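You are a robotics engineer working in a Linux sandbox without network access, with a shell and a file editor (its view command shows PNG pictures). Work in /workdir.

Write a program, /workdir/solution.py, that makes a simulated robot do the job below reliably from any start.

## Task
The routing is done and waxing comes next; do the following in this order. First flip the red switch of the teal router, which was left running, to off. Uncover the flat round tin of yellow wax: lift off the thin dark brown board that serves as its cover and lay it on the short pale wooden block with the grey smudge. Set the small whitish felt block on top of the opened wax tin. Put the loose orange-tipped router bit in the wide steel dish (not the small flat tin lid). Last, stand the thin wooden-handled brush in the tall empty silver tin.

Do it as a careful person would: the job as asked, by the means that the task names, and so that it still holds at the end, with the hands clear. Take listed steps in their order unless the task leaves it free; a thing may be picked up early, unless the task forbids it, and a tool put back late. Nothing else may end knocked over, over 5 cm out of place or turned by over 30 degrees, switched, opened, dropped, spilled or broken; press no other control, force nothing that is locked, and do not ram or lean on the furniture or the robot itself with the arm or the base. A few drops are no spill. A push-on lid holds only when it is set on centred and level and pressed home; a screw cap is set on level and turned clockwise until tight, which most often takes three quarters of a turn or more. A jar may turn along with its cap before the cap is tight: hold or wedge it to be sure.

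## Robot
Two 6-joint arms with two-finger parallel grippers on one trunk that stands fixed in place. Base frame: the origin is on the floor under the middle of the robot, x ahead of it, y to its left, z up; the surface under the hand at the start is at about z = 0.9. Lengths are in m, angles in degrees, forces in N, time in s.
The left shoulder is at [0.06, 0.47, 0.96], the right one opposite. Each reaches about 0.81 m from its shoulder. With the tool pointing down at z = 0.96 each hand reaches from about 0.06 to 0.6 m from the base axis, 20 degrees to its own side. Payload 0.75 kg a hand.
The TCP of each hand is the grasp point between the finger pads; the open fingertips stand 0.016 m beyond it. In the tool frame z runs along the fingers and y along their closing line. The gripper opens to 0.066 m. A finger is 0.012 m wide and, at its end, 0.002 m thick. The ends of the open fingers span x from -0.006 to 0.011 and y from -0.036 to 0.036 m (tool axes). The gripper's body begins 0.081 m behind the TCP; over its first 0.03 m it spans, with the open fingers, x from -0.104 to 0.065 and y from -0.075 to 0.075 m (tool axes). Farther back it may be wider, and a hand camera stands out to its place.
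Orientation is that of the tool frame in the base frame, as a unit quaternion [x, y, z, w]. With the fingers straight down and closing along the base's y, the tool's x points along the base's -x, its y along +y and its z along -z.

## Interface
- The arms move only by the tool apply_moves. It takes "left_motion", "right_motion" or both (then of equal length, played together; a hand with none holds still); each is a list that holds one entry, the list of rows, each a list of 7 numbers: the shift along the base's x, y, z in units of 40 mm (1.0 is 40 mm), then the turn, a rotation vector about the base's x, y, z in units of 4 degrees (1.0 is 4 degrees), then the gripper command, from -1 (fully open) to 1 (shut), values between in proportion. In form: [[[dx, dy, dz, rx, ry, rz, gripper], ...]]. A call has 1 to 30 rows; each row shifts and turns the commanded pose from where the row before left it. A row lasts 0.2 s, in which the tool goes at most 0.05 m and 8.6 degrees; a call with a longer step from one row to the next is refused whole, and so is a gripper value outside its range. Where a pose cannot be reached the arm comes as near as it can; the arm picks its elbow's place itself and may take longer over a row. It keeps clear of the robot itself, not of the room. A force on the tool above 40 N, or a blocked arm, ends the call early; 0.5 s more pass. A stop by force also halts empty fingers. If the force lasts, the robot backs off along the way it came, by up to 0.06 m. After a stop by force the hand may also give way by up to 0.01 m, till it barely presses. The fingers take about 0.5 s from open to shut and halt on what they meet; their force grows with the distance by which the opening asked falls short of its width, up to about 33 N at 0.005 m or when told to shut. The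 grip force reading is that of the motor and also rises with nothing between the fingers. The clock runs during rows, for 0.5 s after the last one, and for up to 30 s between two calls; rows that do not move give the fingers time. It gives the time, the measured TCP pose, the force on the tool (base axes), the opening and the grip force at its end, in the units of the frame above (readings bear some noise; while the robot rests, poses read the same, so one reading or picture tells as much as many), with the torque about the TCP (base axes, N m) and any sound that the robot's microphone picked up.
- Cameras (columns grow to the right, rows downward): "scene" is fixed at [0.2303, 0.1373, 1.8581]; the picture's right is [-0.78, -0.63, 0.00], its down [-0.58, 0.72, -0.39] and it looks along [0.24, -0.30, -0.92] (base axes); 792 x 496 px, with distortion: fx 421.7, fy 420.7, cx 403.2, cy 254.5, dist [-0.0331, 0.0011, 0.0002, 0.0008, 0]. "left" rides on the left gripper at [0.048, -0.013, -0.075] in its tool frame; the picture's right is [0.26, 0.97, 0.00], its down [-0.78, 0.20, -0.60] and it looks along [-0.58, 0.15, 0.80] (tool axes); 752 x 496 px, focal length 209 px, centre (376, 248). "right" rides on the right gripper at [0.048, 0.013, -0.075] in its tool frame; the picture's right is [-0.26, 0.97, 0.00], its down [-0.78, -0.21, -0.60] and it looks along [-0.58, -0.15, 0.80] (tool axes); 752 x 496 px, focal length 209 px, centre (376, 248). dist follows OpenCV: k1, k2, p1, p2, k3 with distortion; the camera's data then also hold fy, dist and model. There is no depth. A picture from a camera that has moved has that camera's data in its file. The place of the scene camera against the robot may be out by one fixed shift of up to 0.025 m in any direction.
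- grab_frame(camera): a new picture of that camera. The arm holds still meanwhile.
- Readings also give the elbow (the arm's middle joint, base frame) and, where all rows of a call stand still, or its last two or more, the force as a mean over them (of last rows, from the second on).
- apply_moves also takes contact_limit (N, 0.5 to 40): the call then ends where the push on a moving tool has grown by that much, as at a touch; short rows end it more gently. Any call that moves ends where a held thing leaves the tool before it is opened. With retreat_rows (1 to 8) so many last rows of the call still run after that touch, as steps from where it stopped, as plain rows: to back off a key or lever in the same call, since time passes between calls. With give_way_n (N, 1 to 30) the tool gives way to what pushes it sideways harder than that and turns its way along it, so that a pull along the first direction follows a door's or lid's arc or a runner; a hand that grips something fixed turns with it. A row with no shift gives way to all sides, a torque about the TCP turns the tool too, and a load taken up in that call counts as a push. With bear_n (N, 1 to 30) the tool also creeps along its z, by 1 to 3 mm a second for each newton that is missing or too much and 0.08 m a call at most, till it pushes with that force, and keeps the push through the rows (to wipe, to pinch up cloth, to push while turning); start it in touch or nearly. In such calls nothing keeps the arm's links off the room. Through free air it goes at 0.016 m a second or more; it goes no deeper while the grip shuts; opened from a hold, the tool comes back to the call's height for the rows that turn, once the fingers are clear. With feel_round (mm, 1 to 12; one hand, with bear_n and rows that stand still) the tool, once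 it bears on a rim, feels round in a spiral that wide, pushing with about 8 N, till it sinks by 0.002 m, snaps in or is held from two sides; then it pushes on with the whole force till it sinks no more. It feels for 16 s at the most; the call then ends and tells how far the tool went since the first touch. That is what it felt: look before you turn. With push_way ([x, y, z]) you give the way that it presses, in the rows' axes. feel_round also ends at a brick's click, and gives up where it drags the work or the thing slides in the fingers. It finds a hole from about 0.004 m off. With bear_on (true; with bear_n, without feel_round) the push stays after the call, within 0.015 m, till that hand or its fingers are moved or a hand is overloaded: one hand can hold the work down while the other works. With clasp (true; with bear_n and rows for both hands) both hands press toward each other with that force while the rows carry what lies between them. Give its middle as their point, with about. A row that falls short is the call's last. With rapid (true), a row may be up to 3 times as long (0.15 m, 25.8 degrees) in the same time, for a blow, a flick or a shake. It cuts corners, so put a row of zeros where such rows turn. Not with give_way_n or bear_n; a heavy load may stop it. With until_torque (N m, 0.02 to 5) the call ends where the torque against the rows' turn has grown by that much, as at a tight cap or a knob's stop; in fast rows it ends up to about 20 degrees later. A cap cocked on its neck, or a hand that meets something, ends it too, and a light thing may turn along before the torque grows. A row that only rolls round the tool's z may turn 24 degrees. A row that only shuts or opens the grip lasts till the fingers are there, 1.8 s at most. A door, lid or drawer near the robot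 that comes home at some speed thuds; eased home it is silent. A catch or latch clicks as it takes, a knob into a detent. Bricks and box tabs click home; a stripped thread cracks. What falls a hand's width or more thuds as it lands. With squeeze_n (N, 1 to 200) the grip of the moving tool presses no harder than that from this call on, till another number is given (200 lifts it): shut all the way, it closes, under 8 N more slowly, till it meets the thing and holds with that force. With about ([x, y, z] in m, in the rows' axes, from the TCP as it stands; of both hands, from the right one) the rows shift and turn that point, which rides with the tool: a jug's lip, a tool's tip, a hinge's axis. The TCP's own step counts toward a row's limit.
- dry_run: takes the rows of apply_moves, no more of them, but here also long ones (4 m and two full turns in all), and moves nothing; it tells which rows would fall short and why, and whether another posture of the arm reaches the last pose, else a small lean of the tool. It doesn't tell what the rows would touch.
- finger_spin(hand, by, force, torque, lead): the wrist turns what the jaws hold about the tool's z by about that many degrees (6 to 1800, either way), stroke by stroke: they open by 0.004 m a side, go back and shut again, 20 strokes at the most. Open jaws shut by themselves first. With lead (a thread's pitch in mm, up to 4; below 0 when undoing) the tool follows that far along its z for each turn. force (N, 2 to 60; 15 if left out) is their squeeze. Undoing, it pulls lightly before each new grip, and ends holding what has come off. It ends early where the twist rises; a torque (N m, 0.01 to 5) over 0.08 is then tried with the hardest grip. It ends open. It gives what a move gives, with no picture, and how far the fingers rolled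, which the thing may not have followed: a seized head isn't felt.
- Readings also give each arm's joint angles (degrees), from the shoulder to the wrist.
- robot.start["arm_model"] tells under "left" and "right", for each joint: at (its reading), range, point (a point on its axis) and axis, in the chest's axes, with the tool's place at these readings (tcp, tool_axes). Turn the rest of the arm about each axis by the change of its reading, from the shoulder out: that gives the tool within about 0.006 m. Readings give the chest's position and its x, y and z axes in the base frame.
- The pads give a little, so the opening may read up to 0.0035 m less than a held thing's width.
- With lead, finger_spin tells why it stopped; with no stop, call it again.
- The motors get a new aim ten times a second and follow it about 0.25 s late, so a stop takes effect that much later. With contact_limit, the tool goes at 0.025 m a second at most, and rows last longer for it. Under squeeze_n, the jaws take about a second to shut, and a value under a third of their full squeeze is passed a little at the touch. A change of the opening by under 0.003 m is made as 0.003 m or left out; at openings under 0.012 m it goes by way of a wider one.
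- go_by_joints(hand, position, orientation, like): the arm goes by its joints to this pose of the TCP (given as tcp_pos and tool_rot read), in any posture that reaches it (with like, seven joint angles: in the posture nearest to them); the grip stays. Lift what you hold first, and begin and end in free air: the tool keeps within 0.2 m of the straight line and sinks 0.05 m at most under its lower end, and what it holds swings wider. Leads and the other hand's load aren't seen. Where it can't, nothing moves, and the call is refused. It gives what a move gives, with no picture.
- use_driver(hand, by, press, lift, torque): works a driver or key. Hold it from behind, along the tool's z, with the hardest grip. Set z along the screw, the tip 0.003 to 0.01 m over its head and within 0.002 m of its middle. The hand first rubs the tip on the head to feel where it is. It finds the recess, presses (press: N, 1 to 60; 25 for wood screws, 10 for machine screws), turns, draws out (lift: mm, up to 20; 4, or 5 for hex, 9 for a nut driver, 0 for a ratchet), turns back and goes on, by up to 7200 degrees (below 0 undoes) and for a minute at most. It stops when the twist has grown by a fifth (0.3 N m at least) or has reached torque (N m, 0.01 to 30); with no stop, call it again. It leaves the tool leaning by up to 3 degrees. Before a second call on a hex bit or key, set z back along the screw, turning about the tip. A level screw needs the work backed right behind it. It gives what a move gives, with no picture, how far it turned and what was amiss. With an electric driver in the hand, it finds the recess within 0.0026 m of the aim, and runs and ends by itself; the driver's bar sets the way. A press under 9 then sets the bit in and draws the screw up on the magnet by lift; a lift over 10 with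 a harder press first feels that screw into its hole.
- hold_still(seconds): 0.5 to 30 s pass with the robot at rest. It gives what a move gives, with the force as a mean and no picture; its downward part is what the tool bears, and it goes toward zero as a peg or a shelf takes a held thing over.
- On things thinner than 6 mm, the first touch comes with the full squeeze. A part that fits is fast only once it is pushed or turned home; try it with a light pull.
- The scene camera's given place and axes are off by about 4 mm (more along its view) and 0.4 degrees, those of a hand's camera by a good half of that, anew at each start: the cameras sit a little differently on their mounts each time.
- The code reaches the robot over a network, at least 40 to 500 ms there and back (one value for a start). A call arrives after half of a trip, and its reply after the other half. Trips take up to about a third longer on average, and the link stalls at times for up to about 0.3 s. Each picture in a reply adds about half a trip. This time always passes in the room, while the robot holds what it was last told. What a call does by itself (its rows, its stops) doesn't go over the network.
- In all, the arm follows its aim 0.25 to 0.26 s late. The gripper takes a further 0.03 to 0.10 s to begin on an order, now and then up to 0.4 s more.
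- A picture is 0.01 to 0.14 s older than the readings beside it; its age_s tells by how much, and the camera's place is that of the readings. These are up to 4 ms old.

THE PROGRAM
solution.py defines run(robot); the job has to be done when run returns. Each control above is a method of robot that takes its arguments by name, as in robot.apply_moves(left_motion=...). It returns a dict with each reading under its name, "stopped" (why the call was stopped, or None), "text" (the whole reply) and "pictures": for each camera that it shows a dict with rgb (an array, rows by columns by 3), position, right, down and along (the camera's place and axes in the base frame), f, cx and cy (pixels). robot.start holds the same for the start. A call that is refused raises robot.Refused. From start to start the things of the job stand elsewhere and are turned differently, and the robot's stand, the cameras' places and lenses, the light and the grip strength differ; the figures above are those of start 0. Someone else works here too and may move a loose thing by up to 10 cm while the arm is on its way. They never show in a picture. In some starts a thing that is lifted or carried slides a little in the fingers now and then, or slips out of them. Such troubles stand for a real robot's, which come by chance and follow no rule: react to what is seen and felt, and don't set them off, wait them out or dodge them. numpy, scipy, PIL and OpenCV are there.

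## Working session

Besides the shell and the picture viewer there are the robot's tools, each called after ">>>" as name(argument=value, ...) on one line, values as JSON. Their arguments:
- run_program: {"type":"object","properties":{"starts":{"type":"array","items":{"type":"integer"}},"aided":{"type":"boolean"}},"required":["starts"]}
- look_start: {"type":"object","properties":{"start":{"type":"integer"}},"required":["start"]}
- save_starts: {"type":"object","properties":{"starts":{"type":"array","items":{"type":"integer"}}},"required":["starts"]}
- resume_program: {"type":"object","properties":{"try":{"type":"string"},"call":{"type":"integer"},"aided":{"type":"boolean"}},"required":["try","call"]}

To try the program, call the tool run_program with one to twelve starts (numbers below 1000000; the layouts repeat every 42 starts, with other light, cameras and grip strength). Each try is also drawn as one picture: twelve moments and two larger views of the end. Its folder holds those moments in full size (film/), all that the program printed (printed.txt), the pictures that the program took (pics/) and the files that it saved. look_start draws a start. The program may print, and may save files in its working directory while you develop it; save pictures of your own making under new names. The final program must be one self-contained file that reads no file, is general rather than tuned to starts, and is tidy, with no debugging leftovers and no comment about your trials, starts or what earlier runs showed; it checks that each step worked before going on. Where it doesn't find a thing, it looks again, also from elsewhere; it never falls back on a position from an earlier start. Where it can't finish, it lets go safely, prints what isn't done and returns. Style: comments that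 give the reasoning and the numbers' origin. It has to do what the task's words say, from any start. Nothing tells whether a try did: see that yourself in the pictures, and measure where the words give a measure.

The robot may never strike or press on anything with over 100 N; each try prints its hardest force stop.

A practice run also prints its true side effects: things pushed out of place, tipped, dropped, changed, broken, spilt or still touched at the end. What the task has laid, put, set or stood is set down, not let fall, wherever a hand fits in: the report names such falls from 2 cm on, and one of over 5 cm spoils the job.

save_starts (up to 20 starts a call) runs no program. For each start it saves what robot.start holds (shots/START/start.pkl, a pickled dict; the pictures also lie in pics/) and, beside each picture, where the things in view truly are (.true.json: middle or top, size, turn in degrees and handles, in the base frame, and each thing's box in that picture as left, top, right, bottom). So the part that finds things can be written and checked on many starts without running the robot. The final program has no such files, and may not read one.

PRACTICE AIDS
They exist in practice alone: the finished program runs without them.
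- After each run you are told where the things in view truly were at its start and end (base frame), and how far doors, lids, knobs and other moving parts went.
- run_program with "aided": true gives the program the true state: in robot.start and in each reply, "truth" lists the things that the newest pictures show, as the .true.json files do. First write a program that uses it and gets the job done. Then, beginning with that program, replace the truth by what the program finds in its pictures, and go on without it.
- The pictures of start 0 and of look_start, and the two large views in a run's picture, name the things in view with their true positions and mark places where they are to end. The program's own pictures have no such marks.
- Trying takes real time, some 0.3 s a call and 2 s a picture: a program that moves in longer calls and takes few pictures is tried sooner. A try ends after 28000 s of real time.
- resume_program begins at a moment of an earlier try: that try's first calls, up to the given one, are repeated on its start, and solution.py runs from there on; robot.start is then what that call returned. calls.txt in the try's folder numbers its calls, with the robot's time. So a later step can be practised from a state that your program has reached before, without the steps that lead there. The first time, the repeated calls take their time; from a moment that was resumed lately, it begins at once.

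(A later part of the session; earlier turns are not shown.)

View /workdir/v/felt41.png

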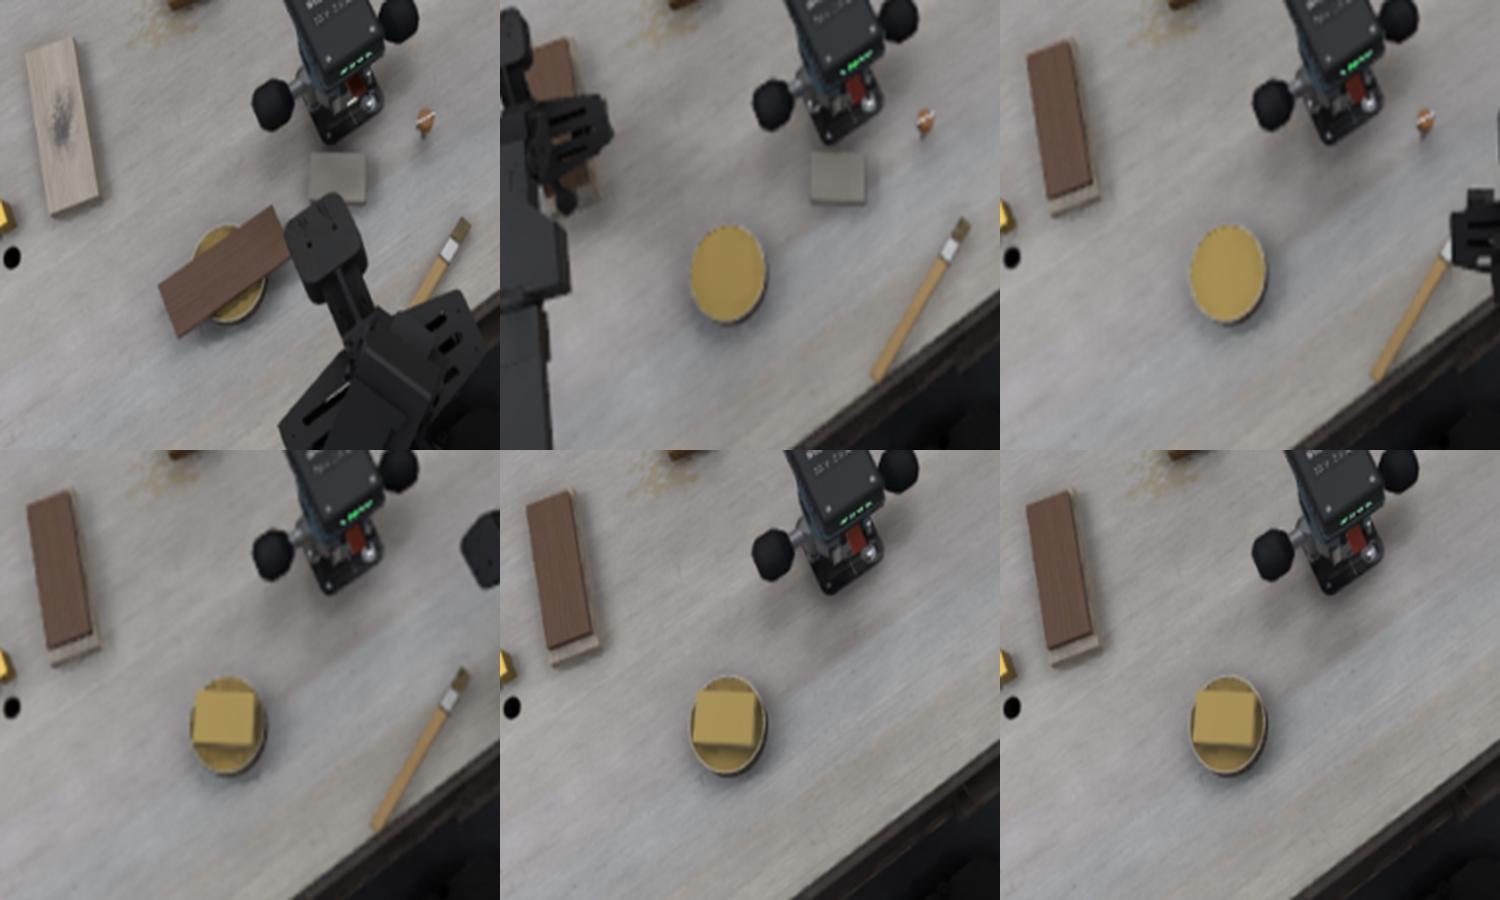

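>>> run_program(starts=[210,211,212,213,214,215,216,217,218,219,220,221], aided=false)

```text
start 210: the program ran to its end; ended at 331 s after 161 calls; force stops 0; side effects: none; picture: runs/019_start210/film.png
truly, at the start (base frame, m): router switch middle [0.504, -0.05, 1.04], turned to 24.0 degrees (shut -24.0, open 24.0); walnut scrap middle [0.46, 0.14, 0.936], turned -90.0 degrees; maple offcut middle [0.661, 0.181, 0.91], turned -20.0 degrees; hard felt block middle [0.534, 0.04, 0.91], turned -141.0 degrees; open wax tin middle [0.46, 0.14, 0.915], turned -90.0 degrees; widest router bit middle [0.365, -0.176, 0.93], turned -23.0 degrees; steel parts dish middle [0.428, -0.304, 0.921], turned -176.0 degrees; glue brush middle [0.52, -0.188, 0.904], turned 176.0 degrees; brush tin middle [0.727, -0.248, 0.942], turned -32.0 degrees; glue-specked bar clamp trigger middle [0.379, 0.542, 0.917], turned to -0.0 degrees (shut 0.0, open 20.0); glue-specked bar clamp middle [0.366, 0.586, 0.917], turned -95.0 degrees; blue-banded battery middle [0.55, -0.05, 1.099], turned -90.0 degrees; glue-specked bar clamp release lever middle [0.388, 0.579, 0.917], turned to -0.0 degrees (shut 0.0, open 10.0); plunge router middle [0.55, -0.05, 1.005], turned -90.0 degrees; steel rule middle [0.46, 0.607, 0.921], turned -148.0 degrees; glue-specked bar clamp bar middle [0.5, 0.596, 0.917], slid to 0.1159 (shut 0.0, open 0.198)
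truly, at the end (base frame, m): router switch middle [0.504, -0.049, 1.03], turned to -24.0 degrees (shut -24.0, open 24.0); walnut scrap middle [0.662, 0.181, 0.926], turned -20.0 degrees; maple offcut middle [0.661, 0.181, 0.91], turned -21.0 degrees; hard felt block middle [0.461, 0.139, 0.94], turned -79.0 degrees; open wax tin middle [0.46, 0.14, 0.915], turned -90.0 degrees; widest router bit middle [0.435, -0.302, 0.923], turned -89.0 degrees; steel parts dish middle [0.428, -0.304, 0.921], turned -176.0 degrees; glue brush middle [0.727, -0.248, 0.99], turned 166.0 degrees; brush tin middle [0.727, -0.248, 0.942], turned -32.0 degrees; glue-specked bar clamp middle [0.366, 0.586, 0.917], turned -95.0 degrees; glue-specked bar clamp release lever middle [0.388, 0.579, 0.917], turned to -0.0 degrees (shut 0.0, open 10.0); glue-specked bar clamp trigger middle [0.379, 0.542, 0.917], turned to -0.0 degrees (shut 0.0, open 20.0); steel rule middle [0.46, 0.607, 0.921], turned -148.0 degrees; glue-specked bar clamp bar middle [0.5, 0.596, 0.917], slid to 0.1159 (shut 0.0, open 0.198)
truly, parts that move: router switch turns from -24 (shut) to 24 (open) degrees: 24 at the start, -24 to 24 on the way, -24 at the end; glue-specked bar clamp trigger turns from 0 (shut) to 20 (open) degrees: -0 at the start, -0 to -0 on the way, -0 at the end; glue-specked bar clamp release lever turns from 0 (shut) to 10 (open) degrees: -0 at the start, -0 to -0 on the way, -0 at the end; glue-specked bar clamp bar slides from 0 (shut) to 198 (open) mm: 115.9 at the start, 115.9 to 115.9 on the way, 115.9 at the end; router base slides from 0 (shut) to 14 (open) mm: -0 at the start, -0 to 1.3 on the way, -0 at the end; router bit turns from 0 (shut) to 360 (open) degrees: 152535 at the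 start, 152535 to 181178 on the way, 181178 at the end
All done.

start 211: the program ran to its end; ended at 267 s after 143 calls; force stops 0; side effects: none; picture: runs/019_start211/film.png
truly, at the start (base frame, m): router switch middle [0.504, 0.0, 1.04], turned to 24.0 degrees (shut -24.0, open 24.0); walnut scrap middle [0.46, 0.19, 0.936], turned -90.0 degrees; maple offcut middle [0.711, 0.305, 0.91], turned 150.0 degrees; hard felt block middle [0.435, 0.031, 0.91], turned -134.0 degrees; open wax tin middle [0.46, 0.19, 0.915], turned -90.0 degrees; widest router bit middle [0.469, -0.059, 0.93], turned -13.0 degrees; steel parts dish middle [0.382, -0.24, 0.921], turned -165.0 degrees; glue brush middle [0.326, 0.005, 0.904], turned -99.0 degrees; brush tin middle [0.634, -0.31, 0.942], turned 57.0 degrees; blue-banded battery middle [0.55, 0.0, 1.099], turned -90.0 degrees; plunge router middle [0.55, 0.0, 1.005], turned -90.0 degrees; router base middle [0.549, -0.001, 0.912], slid to -0.0 (shut 0.0, open 0.014)
truly, at the end (base frame, m): router switch middle [0.504, -0.001, 1.03], turned to -24.0 degrees (shut -24.0, open 24.0); walnut scrap middle [0.711, 0.304, 0.926], turned -29.0 degrees; maple offcut middle [0.709, 0.303, 0.91], turned 152.0 degrees; hard felt block middle [0.46, 0.191, 0.94], turned -180.0 degrees; open wax tin middle [0.46, 0.19, 0.915], turned -90.0 degrees; widest router bit middle [0.397, -0.246, 0.923], turned 134.0 degrees; steel parts dish middle [0.382, -0.24, 0.921], turned -165.0 degrees; glue brush middle [0.632, -0.309, 0.99], turned 107.0 degrees; brush tin middle [0.634, -0.31, 0.942], turned 57.0 degrees; glue-specked bar clamp middle [0.366, 0.636, 0.917], turned -95.0 degrees; glue-specked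 bar clamp trigger middle [0.379, 0.592, 0.917], turned to -0.0 degrees (shut 0.0, open 20.0); glue-specked bar clamp release lever middle [0.388, 0.629, 0.917], turned to -0.0 degrees (shut 0.0, open 10.0); steel rule middle [0.46, 0.657, 0.921], turned -148.0 degrees; glue-specked bar clamp bar middle [0.5, 0.646, 0.917], slid to 0.1159 (shut 0.0, open 0.198)
truly, parts that move: router switch turns from -24 (shut) to 24 (open) degrees: 24 at the start, -24 to 24 on the way, -24 at the end; router base slides from 0 (shut) to 14 (open) mm: -0 at the start, -0 to 0.4 on the way, -0 at the end; glue-specked bar clamp trigger turns from 0 (shut) to 20 (open) degrees: -0 at the start, -0 to -0 on the way, -0 at the end; glue-specked bar clamp release lever turns from 0 (shut) to 10 (open) degrees: -0 at the start, -0 to -0 on the way, -0 at the end; glue-specked bar clamp bar slides from 0 (shut) to 198 (open) mm: 115.9 at the start, 115.9 to 115.9 on the way, 115.9 at the end; router bit turns from 0 (shut) to 360 (open) degrees: 160018 at the start, 160018 to 190956 on the way, 190956 at the end
Trouble: stopped in row 10 (right hand): the held thing left the tool; the commanded pose is now the measured one
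All done.

start 212: the program ran to its end; ended at 255 s after 128 calls; force stops 0; side effects: none; picture: runs/019_start212/film.png
truly, at the start (base frame, m): router switch middle [0.504, -0.05, 1.04], turned to 24.0 degrees (shut -24.0, open 24.0); walnut scrap middle [0.46, 0.14, 0.936], turned -90.0 degrees; maple offcut middle [0.601, 0.227, 0.91], turned -45.0 degrees; hard felt block middle [0.558, 0.068, 0.91], turned 115.0 degrees; open wax tin middle [0.46, 0.14, 0.915], turned -90.0 degrees; widest router bit middle [0.369, -0.184, 0.93], turned 14.0 degrees; steel parts dish middle [0.441, -0.319, 0.921], turned 62.0 degrees; glue brush middle [0.38, -0.046, 0.904], turned -90.0 degrees; brush tin middle [0.725, -0.216, 0.942], turned 132.0 degrees; glue-specked bar clamp trigger middle [0.379, 0.542, 0.917], turned to -0.0 degrees (shut 0.0, open 20.0); glue-specked bar clamp middle [0.366, 0.586, 0.917], turned -95.0 degrees; glue-specked bar clamp release lever middle [0.388, 0.579, 0.917], turned to -0.0 degrees (shut 0.0, open 10.0); blue-banded battery middle [0.55, -0.05, 1.099], turned -90.0 degrees; steel rule middle [0.46, 0.607, 0.921], turned -148.0 degrees; plunge router middle [0.55, -0.05, 1.005], turned -90.0 degrees; glue-specked bar clamp bar middle [0.5, 0.596, 0.917], slid to 0.1159 (shut 0.0, open 0.198)
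truly, at the end (base frame, m): router switch middle [0.504, -0.05, 1.03], turned to -24.0 degrees (shut -24.0, open 24.0); walnut scrap middle [0.604, 0.228, 0.926], turned -47.0 degrees; maple offcut middle [0.606, 0.23, 0.91], turned -47.0 degrees; hard felt block middle [0.458, 0.139, 0.94], turned 131.0 degrees; open wax tin middle [0.459, 0.14, 0.915], turned -90.0 degrees; widest router bit middle [0.435, -0.324, 0.923], turned 2.0 degrees; steel parts dish middle [0.441, -0.319, 0.921], turned 62.0 degrees; glue brush middle [0.71, -0.23, 0.978], turned -136.0 degrees; brush tin middle [0.725, -0.216, 0.942], turned 133.0 degrees; glue-specked bar clamp bar middle [0.5, 0.596, 0.917], slid to 0.1159 (shut 0.0, open 0.198)
truly, parts that move: router switch turns from -24 (shut) to 24 (open) degrees: 24 at the start, -24 to 24 on the way, -24 at the end; glue-specked bar clamp trigger turns from 0 (shut) to 20 (open) degrees: -0 at the start, -0 to -0 on the way, -0 at the end; glue-specked bar clamp release lever turns from 0 (shut) to 10 (open) degrees: -0 at the start, -0 to -0 on the way, -0 at the end; glue-specked bar clamp bar slides from 0 (shut) to 198 (open) mm: 115.9 at the start, 115.9 to 115.9 on the way, 115.9 at the end; router base slides from 0 (shut) to 14 (open) mm: -0 at the start, -0 to 0.1 on the way, -0 at the end; router bit turns from 0 (shut) to 360 (open) degrees: 155794 at the start, 155794 to 186033 on the way, 186033 at the end
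All done.

start 213: the program ran to its end; ended at 262 s after 137 calls; force stops 0; side effects: none; picture: runs/019_start213/film.png
truly, at the start (base frame, m): router switch middle [0.504, -0.05, 1.04], turned to 24.0 degrees (shut -24.0, open 24.0); walnut scrap middle [0.46, 0.14, 0.936], turned -90.0 degrees; maple offcut middle [0.605, 0.222, 0.91], turned 75.0 degrees; hard felt block middle [0.466, -0.016, 0.91], turned 70.0 degrees; open wax tin middle [0.46, 0.14, 0.915], turned -90.0 degrees; widest router bit middle [0.423, -0.135, 0.93], turned -13.0 degrees; steel parts dish middle [0.44, -0.341, 0.921], turned -4.0 degrees; glue brush middle [0.336, -0.071, 0.904], turned 88.0 degrees; brush tin middle [0.631, -0.203, 0.942], turned -90.0 degrees; glue-specked bar clamp trigger middle [0.379, 0.542, 0.917], turned to -0.0 degrees (shut 0.0, open 20.0); glue-specked bar clamp middle [0.366, 0.586, 0.917], turned -95.0 degrees; glue-specked bar clamp release lever middle [0.388, 0.579, 0.917], turned to -0.0 degrees (shut 0.0, open 10.0); blue-banded battery middle [0.55, -0.05, 1.099], turned -90.0 degrees; steel rule middle [0.46, 0.607, 0.921], turned -148.0 degrees; plunge router middle [0.55, -0.05, 1.005], turned -90.0 degrees; glue-specked bar clamp bar middle [0.5, 0.596, 0.917], slid to 0.1159 (shut 0.0, open 0.198)
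truly, at the end (base frame, m): router switch middle [0.504, -0.05, 1.03], turned to -24.0 degrees (shut -24.0, open 24.0); walnut scrap middle [0.604, 0.222, 0.926], turned -59.0 degrees; maple offcut middle [0.605, 0.222, 0.91], turned 75.0 degrees; hard felt block middle [0.461, 0.139, 0.94], turned 135.0 degrees; open wax tin middle [0.46, 0.14, 0.915], turned -90.0 degrees; widest router bit middle [0.447, -0.339, 0.923], turned 120.0 degrees; steel parts dish middle [0.44, -0.341, 0.921], turned -4.0 degrees; glue brush middle [0.636, -0.182, 0.979], turned 82.0 degrees; brush tin middle [0.631, -0.203, 0.942], turned -90.0 degrees; glue-specked bar clamp trigger middle [0.379, 0.542, 0.917], turned to -0.0 degrees (shut 0.0, open 20.0); steel rule middle [0.46, 0.607, 0.921], turned -148.0 degrees; glue-specked bar clamp bar middle [0.5, 0.596, 0.917], slid to 0.1159 (shut 0.0, open 0.198)
truly, parts that move: router switch turns from -24 (shut) to 24 (open) degrees: 24 at the start, -24 to 24 on the way, -24 at the end; glue-specked bar clamp trigger turns from 0 (shut) to 20 (open) degrees: -0 at the start, -0 to -0 on the way, -0 at the end; glue-specked bar clamp release lever turns from 0 (shut) to 10 (open) degrees: -0 at the start, -0 to -0 on the way, -0 at the end; glue-specked bar clamp bar slides from 0 (shut) to 198 (open) mm: 115.9 at the start, 115.9 to 115.9 on the way, 115.9 at the end; router base slides from 0 (shut) to 14 (open) mm: -0 at the start, -0 to 0.1 on the way, -0 at the end; router bit turns from 0 (shut) to 360 (open) degrees: 149342 at the start, 149342 to 172264 on the way, 172264 at the end
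All done.

start 214: the program ran to its end; ended at 253 s after 124 calls; force stops 0; side effects: none; picture: runs/019_start214/film.png
truly, at the start (base frame, m): router switch middle [0.554, 0.05, 1.04], turned to 24.0 degrees (shut -24.0, open 24.0); walnut scrap middle [0.51, 0.24, 0.936], turned -90.0 degrees; maple offcut middle [0.639, 0.21, 0.91], turned -100.0 degrees; hard felt block middle [0.515, 0.062, 0.91], turned 99.0 degrees; open wax tin middle [0.51, 0.24, 0.915], turned -90.0 degrees; widest router bit middle [0.422, -0.074, 0.93], turned 120.0 degrees; steel parts dish middle [0.46, -0.289, 0.921], turned 174.0 degrees; glue brush middle [0.432, 0.096, 0.904], turned -73.0 degrees; brush tin middle [0.681, -0.248, 0.942], turned 99.0 degrees; glue-specked bar clamp middle [0.416, 0.686, 0.917], turned -95.0 degrees; glue-specked bar clamp trigger middle [0.429, 0.642, 0.917], turned to -0.0 degrees (shut 0.0, open 20.0); glue-specked bar clamp release lever middle [0.438, 0.679, 0.917], turned to -0.0 degrees (shut 0.0, open 10.0); steel rule middle [0.51, 0.707, 0.921], turned -148.0 degrees; blue-banded battery middle [0.6, 0.05, 1.099], turned -90.0 degrees; glue-specked bar clamp bar middle [0.55, 0.696, 0.917], slid to 0.1159 (shut 0.0, open 0.198); plunge router middle [0.6, 0.05, 1.005], turned -90.0 degrees
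truly, at the end (base frame, m): router switch middle [0.554, 0.05, 1.03], turned to -24.0 degrees (shut -24.0, open 24.0); walnut scrap middle [0.638, 0.209, 0.926], turned -40.0 degrees; maple offcut middle [0.639, 0.21, 0.91], turned -100.0 degrees; hard felt block middle [0.509, 0.24, 0.94], turned 124.0 degrees; open wax tin middle [0.51, 0.24, 0.915], turned -90.0 degrees; widest router bit middle [0.476, -0.295, 0.923], turned -45.0 degrees; steel parts dish middle [0.46, -0.289, 0.921], turned 174.0 degrees; glue brush middle [0.664, -0.25, 0.978], turned -172.0 degrees; brush tin middle [0.684, -0.247, 0.942], turned 99.0 degrees; glue-specked bar clamp bar middle [0.55, 0.696, 0.917], slid to 0.1159 (shut 0.0, open 0.198)
truly, parts that move: router switch turns from -24 (shut) to 24 (open) degrees: 24 at the start, -24 to 24 on the way, -24 at the end; glue-specked bar clamp trigger turns from 0 (shut) to 20 (open) degrees: -0 at the start, -0 to -0 on the way, -0 at the end; glue-specked bar clamp release lever turns from 0 (shut) to 10 (open) degrees: -0 at the start, -0 to -0 on the way, -0 at the end; glue-specked bar clamp bar slides from 0 (shut) to 198 (open) mm: 115.9 at the start, 115.9 to 115.9 on the way, 115.9 at the end; router base slides from 0 (shut) to 14 (open) mm: -0 at the start, -0 to 0.3 on the way, -0 at the end; router bit turns from 0 (shut) to 360 (open) degrees: 169165 at the start, 169165 to 195945 on the way, 195945 at the end
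All done.

start 215: the program ran to its end; ended at 540 s after 248 calls; force stops 0; side effects: brush pot was pushed out of place; picture: runs/019_start215/film.png
truly, at the start (base frame, m): router switch middle [0.454, -0.05, 1.04], turned to 24.0 degrees (shut -24.0, open 24.0); walnut scrap middle [0.41, 0.14, 0.936], turned -90.0 degrees; maple offcut middle [0.531, 0.187, 0.91], turned -84.0 degrees; hard felt block middle [0.379, -0.012, 0.91], turned 2.0 degrees; open wax tin middle [0.41, 0.14, 0.915], turned -90.0 degrees; widest router bit middle [0.44, -0.245, 0.93], turned 171.0 degrees; steel parts dish middle [0.379, -0.364, 0.921], turned 95.0 degrees; glue brush middle [0.363, -0.096, 0.904], turned -152.0 degrees; brush tin middle [0.533, -0.226, 0.942], turned -55.0 degrees; blue-banded battery middle [0.5, -0.05, 1.099], turned -90.0 degrees; glue-specked bar clamp trigger middle [0.329, 0.542, 0.917], turned to -0.0 degrees (shut 0.0, open 20.0); glue-specked bar clamp release lever middle [0.338, 0.579, 0.917], turned to -0.0 degrees (shut 0.0, open 10.0); glue-specked bar clamp middle [0.316, 0.586, 0.917], turned -95.0 degrees; plunge router middle [0.5, -0.05, 1.005], turned -90.0 degrees; steel rule middle [0.41, 0.607, 0.921], turned -148.0 degrees; glue-specked bar clamp bar middle [0.45, 0.596, 0.917], slid to 0.1159 (shut 0.0, open 0.198)
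truly, at the end (base frame, m): router switch middle [0.454, -0.05, 1.03], turned to -24.0 degrees (shut -24.0, open 24.0); walnut scrap middle [0.53, 0.188, 0.926], turned -84.0 degrees; maple offcut middle [0.531, 0.187, 0.91], turned -84.0 degrees; hard felt block middle [0.409, 0.137, 0.94], turned -65.0 degrees; open wax tin middle [0.41, 0.14, 0.915], turned -90.0 degrees; widest router bit middle [0.357, -0.366, 0.923], turned -13.0 degrees; steel parts dish middle [0.378, -0.365, 0.921], turned 94.0 degrees; glue brush middle [0.569, -0.315, 0.904], turned -151.0 degrees; brush tin middle [0.583, -0.436, 0.942], turned -124.0 degrees; wax tin lid middle [0.559, -0.525, 0.904], turned -90.0 degrees
truly, parts that move: router switch turns from -24 (shut) to 24 (open) degrees: 24 at the start, -24 to 24 on the way, -24 at the end; glue-specked bar clamp trigger turns from 0 (shut) to 20 (open) degrees: -0 at the start, -0 to -0 on the way, -0 at the end; glue-specked bar clamp release lever turns from 0 (shut) to 10 (open) degrees: -0 at the start, -0 to -0 on the way, -0 at the end; glue-specked bar clamp bar slides from 0 (shut) to 198 (open) mm: 115.9 at the start, 115.9 to 115.9 on the way, 115.9 at the end; router bit turns from 0 (shut) to 360 (open) degrees: 31503.6 at the start, 31503.6 to 210579 on the way, 210579 at the end; router base slides from 0 (shut) to 14 (open) mm: -0 at the start, -0 to -0 on the way, -0 at the end; third cabinet top drawer slides from 0 (shut) to 380 (open) mm: -0 at the start, -0 to -0 on the way, -0 at the end
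Trouble: the fingers did not get round the brush
Trouble: the fingers did not get round the brush
Trouble: the fingers did not get round the brush
Trouble: the fingers did not get round the brush
Trouble: the fingers did not get round the brush
Trouble: the fingers did not get round the brush
Not done: move the brush to the tall tin, check the board, check the felt, check the bit, check the brush

start 216: the program ran to its end; ended at 244 s after 138 calls; force stops 0; side effects: none; picture: runs/019_start216/film.png
truly, at the start (base frame, m): router switch middle [0.504, 0.0, 1.04], turned to 24.0 degrees (shut -24.0, open 24.0); walnut scrap middle [0.46, 0.19, 0.936], turned -90.0 degrees; maple offcut middle [0.58, 0.212, 0.91], turned -113.0 degrees; hard felt block middle [0.425, 0.007, 0.91], turned 4.0 degrees; open wax tin middle [0.46, 0.19, 0.915], turned -90.0 degrees; widest router bit middle [0.495, -0.127, 0.93], turned -43.0 degrees; steel parts dish middle [0.438, -0.357, 0.921], turned 152.0 degrees; glue brush middle [0.354, -0.094, 0.904], turned -143.0 degrees; brush tin middle [0.602, -0.326, 0.942], turned 120.0 degrees; glue-specked bar clamp trigger middle [0.379, 0.592, 0.917], turned to -0.0 degrees (shut 0.0, open 20.0); glue-specked bar clamp middle [0.366, 0.636, 0.917], turned -95.0 degrees; glue-specked bar clamp release lever middle [0.388, 0.629, 0.917], turned to -0.0 degrees (shut 0.0, open 10.0); blue-banded battery middle [0.55, 0.0, 1.099], turned -90.0 degrees; steel rule middle [0.46, 0.657, 0.921], turned -148.0 degrees; plunge router middle [0.55, 0.0, 1.005], turned -90.0 degrees; glue-specked bar clamp bar middle [0.5, 0.646, 0.917], slid to 0.1159 (shut 0.0, open 0.198)
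truly, at the end (base frame, m): router switch middle [0.504, 0.0, 1.03], turned to -24.0 degrees (shut -24.0, open 24.0); walnut scrap middle [0.581, 0.211, 0.926], turned -38.0 degrees; maple offcut middle [0.58, 0.212, 0.91], turned -113.0 degrees; hard felt block middle [0.462, 0.191, 0.94], turned -9.0 degrees; open wax tin middle [0.46, 0.19, 0.915], turned -90.0 degrees; widest router bit middle [0.439, -0.342, 0.923], turned -75.0 degrees; steel parts dish middle [0.438, -0.357, 0.921], turned 152.0 degrees; glue brush middle [0.597, -0.322, 0.99], turned 146.0 degrees; brush tin middle [0.602, -0.326, 0.942], turned 120.0 degrees
truly, parts that move: router switch turns from -24 (shut) to 24 (open) degrees: 24 at the start, -24 to 24 on the way, -24 at the end; glue-specked bar clamp trigger turns from 0 (shut) to 20 (open) degrees: -0 at the start, -0 to -0 on the way, -0 at the end; glue-specked bar clamp release lever turns from 0 (shut) to 10 (open) degrees: -0 at the start, -0 to -0 on the way, -0 at the end; glue-specked bar clamp bar slides from 0 (shut) to 198 (open) mm: 115.9 at the start, 115.9 to 115.9 on the way, 115.9 at the end; router base slides from 0 (shut) to 14 (open) mm: -0 at the start, -0 to 0.7 on the way, -0 at the end; router bit turns from 0 (shut) to 360 (open) degrees: 150573 at the start, 150573 to 178251 on the way, 178251 at the end
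All done.

start 217: the program ran to its end; ended at 228 s after 126 calls; force stops 0; side effects: none; picture: runs/019_start217/film.png
truly, at the start (base frame, m): router switch middle [0.504, -0.05, 1.04], turned to 24.0 degrees (shut -24.0, open 24.0); walnut scrap middle [0.46, 0.14, 0.936], turned -90.0 degrees; maple offcut middle [0.586, 0.276, 0.91], turned 176.0 degrees; hard felt block middle [0.449, -0.047, 0.91], turned -176.0 degrees; open wax tin middle [0.46, 0.14, 0.915], turned -90.0 degrees; widest router bit middle [0.398, -0.198, 0.93], turned 146.0 degrees; steel parts dish middle [0.46, -0.333, 0.921], turned 108.0 degrees; glue brush middle [0.32, -0.129, 0.904], turned 91.0 degrees; brush tin middle [0.623, -0.335, 0.942], turned 122.0 degrees; glue-specked bar clamp trigger middle [0.379, 0.542, 0.917], turned to -0.0 degrees (shut 0.0, open 20.0); glue-specked bar clamp middle [0.366, 0.586, 0.917], turned -95.0 degrees; glue-specked bar clamp release lever middle [0.388, 0.579, 0.917], turned to -0.0 degrees (shut 0.0, open 10.0); steel rule middle [0.46, 0.607, 0.921], turned -148.0 degrees; blue-banded battery middle [0.55, -0.05, 1.099], turned -90.0 degrees; glue-specked bar clamp bar middle [0.5, 0.596, 0.917], slid to 0.1159 (shut 0.0, open 0.198); plunge router middle [0.55, -0.05, 1.005], turned -90.0 degrees
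truly, at the end (base frame, m): router switch middle [0.504, -0.05, 1.03], turned to -24.0 degrees (shut -24.0, open 24.0); walnut scrap middle [0.586, 0.276, 0.926], turned -4.0 degrees; maple offcut middle [0.586, 0.276, 0.91], turned 176.0 degrees; hard felt block middle [0.458, 0.14, 0.94], turned 171.0 degrees; open wax tin middle [0.46, 0.14, 0.915], turned -90.0 degrees; widest router bit middle [0.46, -0.338, 0.923], turned -166.0 degrees; steel parts dish middle [0.46, -0.333, 0.921], turned 108.0 degrees; glue brush middle [0.622, -0.333, 0.99], turned 154.0 degrees; brush tin middle [0.623, -0.335, 0.942], turned 122.0 degrees
truly, parts that move: router switch turns from -24 (shut) to 24 (open) degrees: 24 at the start, -24 to 24 on the way, -24 at the end; glue-specked bar clamp trigger turns from 0 (shut) to 20 (open) degrees: -0 at the start, -0 to -0 on the way, -0 at the end; glue-specked bar clamp release lever turns from 0 (shut) to 10 (open) degrees: -0 at the start, -0 to -0 on the way, -0 at the end; glue-specked bar clamp bar slides from 0 (shut) to 198 (open) mm: 115.9 at the start, 115.9 to 115.9 on the way, 115.9 at the end; router base slides from 0 (shut) to 14 (open) mm: -0 at the start, -0 to 3.3 on the way, -0 at the end; router bit turns from 0 (shut) to 360 (open) degrees: 150938 at the start, 150938 to 182375 on the way, 182375 at the end
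All done.

start 218: the program ran to its end; ended at 241 s after 133 calls; force stops 0; side effects: none; picture: runs/019_start218/film.png
truly, at the start (base frame, m): router switch middle [0.454, -0.05, 1.04], turned to 24.0 degrees (shut -24.0, open 24.0); walnut scrap middle [0.41, 0.14, 0.936], turned -90.0 degrees; maple offcut middle [0.573, 0.219, 0.91], turned 164.0 degrees; hard felt block middle [0.306, 0.099, 0.91], turned 33.0 degrees; open wax tin middle [0.41, 0.14, 0.915], turned -90.0 degrees; widest router bit middle [0.412, -0.065, 0.93], turned -99.0 degrees; steel parts dish middle [0.422, -0.359, 0.921], turned 158.0 degrees; glue brush middle [0.321, -0.13, 0.904], turned 86.0 degrees; brush tin middle [0.639, -0.232, 0.942], turned 43.0 degrees; blue-banded battery middle [0.5, -0.05, 1.099], turned -90.0 degrees; glue-specked bar clamp trigger middle [0.329, 0.542, 0.917], turned to -0.0 degrees (shut 0.0, open 20.0); glue-specked bar clamp release lever middle [0.338, 0.579, 0.917], turned to -0.0 degrees (shut 0.0, open 10.0); glue-specked bar clamp middle [0.316, 0.586, 0.917], turned -95.0 degrees; plunge router middle [0.5, -0.05, 1.005], turned -90.0 degrees; steel rule middle [0.41, 0.607, 0.921], turned -148.0 degrees; glue-specked bar clamp bar middle [0.45, 0.596, 0.917], slid to 0.1159 (shut 0.0, open 0.198)
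truly, at the end (base frame, m): router switch middle [0.454, -0.049, 1.03], turned to -24.0 degrees (shut -24.0, open 24.0); walnut scrap middle [0.572, 0.223, 0.926], turned -12.0 degrees; maple offcut middle [0.573, 0.219, 0.91], turned 164.0 degrees; hard felt block middle [0.408, 0.142, 0.94], turned -77.0 degrees; open wax tin middle [0.409, 0.14, 0.915], turned -90.0 degrees; widest router bit middle [0.424, -0.346, 0.923], turned 103.0 degrees; steel parts dish middle [0.422, -0.359, 0.921], turned 158.0 degrees; glue brush middle [0.64, -0.231, 0.99], turned -110.0 degrees; brush tin middle [0.639, -0.232, 0.942], turned 43.0 degrees; glue-specked bar clamp middle [0.316, 0.586, 0.917], turned -95.0 degrees; glue-specked bar clamp release lever middle [0.338, 0.579, 0.917], turned to -0.0 degrees (shut 0.0, open 10.0); glue-specked bar clamp trigger middle [0.329, 0.542, 0.917], turned to -0.0 degrees (shut 0.0, open 20.0); steel rule middle [0.41, 0.607, 0.921], turned -148.0 degrees; glue-specked bar clamp bar middle [0.45, 0.596, 0.917], slid to 0.1159 (shut 0.0, open 0.198); wax tin lid middle [0.559, -0.525, 0.904], turned -90.0 degrees
truly, parts that move: router switch turns from -24 (shut) to 24 (open) degrees: 24 at the start, -24 to 24 on the way, -24 at the end; glue-specked bar clamp trigger turns from 0 (shut) to 20 (open) degrees: -0 at the start, -0 to -0 on the way, -0 at the end; glue-specked bar clamp release lever turns from 0 (shut) to 10 (open) degrees: -0 at the start, -0 to -0 on the way, -0 at the end; glue-specked bar clamp bar slides from 0 (shut) to 198 (open) mm: 115.9 at the start, 115.9 to 115.9 on the way, 115.9 at the end; router base slides from 0 (shut) to 14 (open) mm: -0 at the start, -0 to 2.6 on the way, -0 at the end;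 router bit turns from 0 (shut) to 360 (open) degrees: 149542 at the start, 149542 to 176255 on the way, 176255 at the end
All done.

start 219: the program ran to its end; ended at 242 s after 128 calls; force stops 0; side effects: none; picture: runs/019_start219/film.png
truly, at the start (base frame, m): router switch middle [0.504, 0.0, 1.04], turned to 24.0 degrees (shut -24.0, open 24.0); walnut scrap middle [0.46, 0.19, 0.936], turned -90.0 degrees; maple offcut middle [0.641, 0.285, 0.91], turned -48.0 degrees; hard felt block middle [0.394, 0.079, 0.91], turned 16.0 degrees; open wax tin middle [0.46, 0.19, 0.915], turned -90.0 degrees; widest router bit middle [0.465, -0.008, 0.93], turned -36.0 degrees; steel parts dish middle [0.428, -0.352, 0.921], turned -7.0 degrees; glue brush middle [0.387, -0.082, 0.904], turned -70.0 degrees; brush tin middle [0.649, -0.212, 0.942], turned -4.0 degrees; glue-specked bar clamp trigger middle [0.379, 0.592, 0.917], turned to -0.0 degrees (shut 0.0, open 20.0); glue-specked bar clamp middle [0.366, 0.636, 0.917], turned -95.0 degrees; glue-specked bar clamp release lever middle [0.388, 0.629, 0.917], turned to -0.0 degrees (shut 0.0, open 10.0); blue-banded battery middle [0.55, 0.0, 1.099], turned -90.0 degrees; plunge router middle [0.55, 0.0, 1.005], turned -90.0 degrees; glue-specked bar clamp bar middle [0.5, 0.646, 0.917], slid to 0.1159 (shut 0.0, open 0.198); router base middle [0.549, -0.001, 0.912], slid to -0.0 (shut 0.0, open 0.014)
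truly, at the end (base frame, m): router switch middle [0.504, 0.0, 1.03], turned to -24.0 degrees (shut -24.0, open 24.0); walnut scrap middle [0.641, 0.285, 0.926], turned -48.0 degrees; maple offcut middle [0.641, 0.285, 0.91], turned -48.0 degrees; hard felt block middle [0.462, 0.19, 0.94], turned -65.0 degrees; open wax tin middle [0.464, 0.188, 0.915], turned -92.0 degrees; widest router bit middle [0.433, -0.367, 0.923], turned 87.0 degrees; steel parts dish middle [0.428, -0.352, 0.921], turned -7.0 degrees; glue brush middle [0.642, -0.232, 0.979], turned -110.0 degrees; brush tin middle [0.649, -0.212, 0.942], turned -4.0 degrees; glue-specked bar clamp middle [0.366, 0.636, 0.917], turned -95.0 degrees; glue-specked bar clamp trigger middle [0.379, 0.592, 0.917], turned to -0.0 degrees (shut 0.0, open 20.0); glue-specked bar clamp release lever middle [0.388, 0.629, 0.917], turned to -0.0 degrees (shut 0.0, open 10.0); steel rule middle [0.46, 0.657, 0.921], turned -148.0 degrees; glue-specked bar clamp bar middle [0.5, 0.646, 0.917], slid to 0.1159 (shut 0.0, open 0.198)
truly, parts that move: router switch turns from -24 (shut) to 24 (open) degrees: 24 at the start, -24 to 24 on the way, -24 at the end; glue-specked bar clamp trigger turns from 0 (shut) to 20 (open) degrees: -0 at the start, -0 to -0 on the way, -0 at the end; glue-specked bar clamp release lever turns from 0 (shut) to 10 (open) degrees: -0 at the start, -0 to -0 on the way, -0 at the end; glue-specked bar clamp bar slides from 0 (shut) to 198 (open) mm: 115.9 at the start, 115.9 to 115.9 on the way, 115.9 at the end; router base slides from 0 (shut) to 14 (open) mm: -0 at the start, -0 to 0.1 on the way, -0 at the end; router bit turns from 0 (shut) to 360 (open) degrees: 153366 at the start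, 153366 to 180446 on the way, 180446 at the end
All done.

start 220: the program ran to its end; ended at 305 s after 134 calls; force stops 0; side effects: none; picture: runs/019_start220/film.png
truly, at the start (base frame, m): router switch middle [0.454, 0.0, 1.04], turned to 24.0 degrees (shut -24.0, open 24.0); walnut scrap middle [0.41, 0.19, 0.936], turned -90.0 degrees; maple offcut middle [0.541, 0.13, 0.91], turned 95.0 degrees; hard felt block middle [0.281, 0.013, 0.91], turned -100.0 degrees; open wax tin middle [0.41, 0.19, 0.915], turned -90.0 degrees; widest router bit middle [0.34, -0.078, 0.93], turned -67.0 degrees; steel parts dish middle [0.518, -0.284, 0.921], turned 9.0 degrees; glue brush middle [0.276, -0.128, 0.904], turned 79.0 degrees; brush tin middle [0.696, -0.202, 0.942], turned 112.0 degrees; glue-specked bar clamp trigger middle [0.329, 0.592, 0.917], turned to -0.0 degrees (shut 0.0, open 20.0); blue-banded battery middle [0.5, 0.0, 1.099], turned -90.0 degrees; glue-specked bar clamp release lever middle [0.338, 0.629, 0.917], turned to -0.0 degrees (shut 0.0, open 10.0); glue-specked bar clamp middle [0.316, 0.636, 0.917], turned -95.0 degrees; plunge router middle [0.5, 0.0, 1.005], turned -90.0 degrees; steel rule middle [0.41, 0.657, 0.921], turned -148.0 degrees; glue-specked bar clamp bar middle [0.45, 0.646, 0.917], slid to 0.1159 (shut 0.0, open 0.198)
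truly, at the end (base frame, m): router switch middle [0.454, 0.0, 1.03], turned to -24.0 degrees (shut -24.0, open 24.0); walnut scrap middle [0.539, 0.128, 0.926], turned -84.0 degrees; maple offcut middle [0.54, 0.13, 0.91], turned 96.0 degrees; hard felt block middle [0.412, 0.19, 0.94], turned 170.0 degrees; open wax tin middle [0.41, 0.19, 0.915], turned -90.0 degrees; widest router bit middle [0.525, -0.286, 0.923], turned 91.0 degrees; steel parts dish middle [0.518, -0.284, 0.921], turned 9.0 degrees; glue brush middle [0.697, -0.204, 0.99], turned 165.0 degrees; brush tin middle [0.696, -0.202, 0.942], turned 112.0 degrees; glue-specked bar clamp bar middle [0.45, 0.646, 0.917], slid to 0.1159 (shut 0.0, open 0.198); wax tin lid middle [0.559, -0.475, 0.904], turned -90.0 degrees
truly, parts that move: router switch turns from -24 (shut) to 24 (open) degrees: 24 at the start, -24 to 24 on the way, -24 at the end; glue-specked bar clamp trigger turns from 0 (shut) to 20 (open) degrees: -0 at the start, -0 to -0 on the way, -0 at the end; glue-specked bar clamp release lever turns from 0 (shut) to 10 (open) degrees: -0 at the start, -0 to -0 on the way, -0 at the end; glue-specked bar clamp bar slides from 0 (shut) to 198 (open) mm: 115.9 at the start, 115.9 to 115.9 on the way, 115.9 at the end; router bit turns from 0 (shut) to 360 (open) degrees: 93732.2 at the start, 93732.2 to 197741 on the way, 197741 at the end; router base slides from 0 (shut) to 14 (open) mm: -0 at the start, -0 to 0.4 on the way, -0 at the end
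All done.

start 221: the program ran to its end; ended at 307 s after 145 calls; force stops 0; side effects: none; picture: runs/019_start221/film.png
truly, at the start (base frame, m): router switch middle [0.504, 0.0, 1.04], turned to 24.0 degrees (shut -24.0, open 24.0); walnut scrap middle [0.46, 0.19, 0.936], turned -90.0 degrees; maple offcut middle [0.698, 0.238, 0.91], turned 44.0 degrees; hard felt block middle [0.465, 0.032, 0.91], turned 174.0 degrees; open wax tin middle [0.46, 0.19, 0.915], turned -90.0 degrees; widest router bit middle [0.475, -0.106, 0.93], turned 22.0 degrees; steel parts dish middle [0.36, -0.307, 0.921], turned 174.0 degrees; glue brush middle [0.369, -0.048, 0.904], turned -18.0 degrees; brush tin middle [0.573, -0.312, 0.942], turned -5.0 degrees; glue-specked bar clamp trigger middle [0.379, 0.592, 0.917], turned to -0.0 degrees (shut 0.0, open 20.0); glue-specked bar clamp middle [0.366, 0.636, 0.917], turned -95.0 degrees; glue-specked bar clamp release lever middle [0.388, 0.629, 0.917], turned to -0.0 degrees (shut 0.0, open 10.0); blue-banded battery middle [0.55, 0.0, 1.099], turned -90.0 degrees; plunge router middle [0.55, 0.0, 1.005], turned -90.0 degrees; steel rule middle [0.46, 0.657, 0.921], turned -148.0 degrees; glue-specked bar clamp bar middle [0.5, 0.646, 0.917], slid to 0.1159 (shut 0.0, open 0.198)
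truly, at the end (base frame, m): router switch middle [0.504, 0.0, 1.03], turned to -24.0 degrees (shut -24.0, open 24.0); walnut scrap middle [0.701, 0.239, 0.926], turned -15.0 degrees; maple offcut middle [0.698, 0.238, 0.91], turned 44.0 degrees; hard felt block middle [0.46, 0.188, 0.94], turned 162.0 degrees; open wax tin middle [0.46, 0.19, 0.915], turned -90.0 degrees; widest router bit middle [0.364, -0.306, 0.923], turned 122.0 degrees; steel parts dish middle [0.36, -0.307, 0.921], turned 174.0 degrees; glue brush middle [0.573, -0.291, 0.979], turned 92.0 degrees; brush tin middle [0.573, -0.312, 0.942], turned -5.0 degrees; glue-specked bar clamp middle [0.366, 0.636, 0.917], turned -95.0 degrees; glue-specked bar clamp trigger middle [0.379, 0.592, 0.917], turned to -0.0 degrees (shut 0.0, open 20.0); glue-specked bar clamp release lever middle [0.388, 0.629, 0.917], turned to -0.0 degrees (shut 0.0, open 10.0); steel rule middle [0.46, 0.657, 0.921], turned -148.0 degrees; glue-specked bar clamp bar middle [0.5, 0.646, 0.917], slid to 0.1159 (shut 0.0, open 0.198)
truly, parts that move: router switch turns from -24 (shut) to 24 (open) degrees: 24 at the start, -24 to 24 on the way, -24 at the end; glue-specked bar clamp trigger turns from 0 (shut) to 20 (open) degrees: -0 at the start, -0 to -0 on the way, -0 at the end; glue-specked bar clamp release lever turns from 0 (shut) to 10 (open) degrees: -0 at the start, -0 to -0 on the way, -0 at the end; glue-specked bar clamp bar slides from 0 (shut) to 198 (open) mm: 115.9 at the start, 115.9 to 115.9 on the way, 115.9 at the end; router base slides from 0 (shut) to 14 (open) mm: -0 at the start, -0 to 0.1 on the way, -0 at the end; router bit turns from 0 (shut) to 360 (open) degrees: 161249 at the start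, 161249 to 288406 on the way, 288406 at the end
Trouble: the fingertips did not get over the switch
All done.
```

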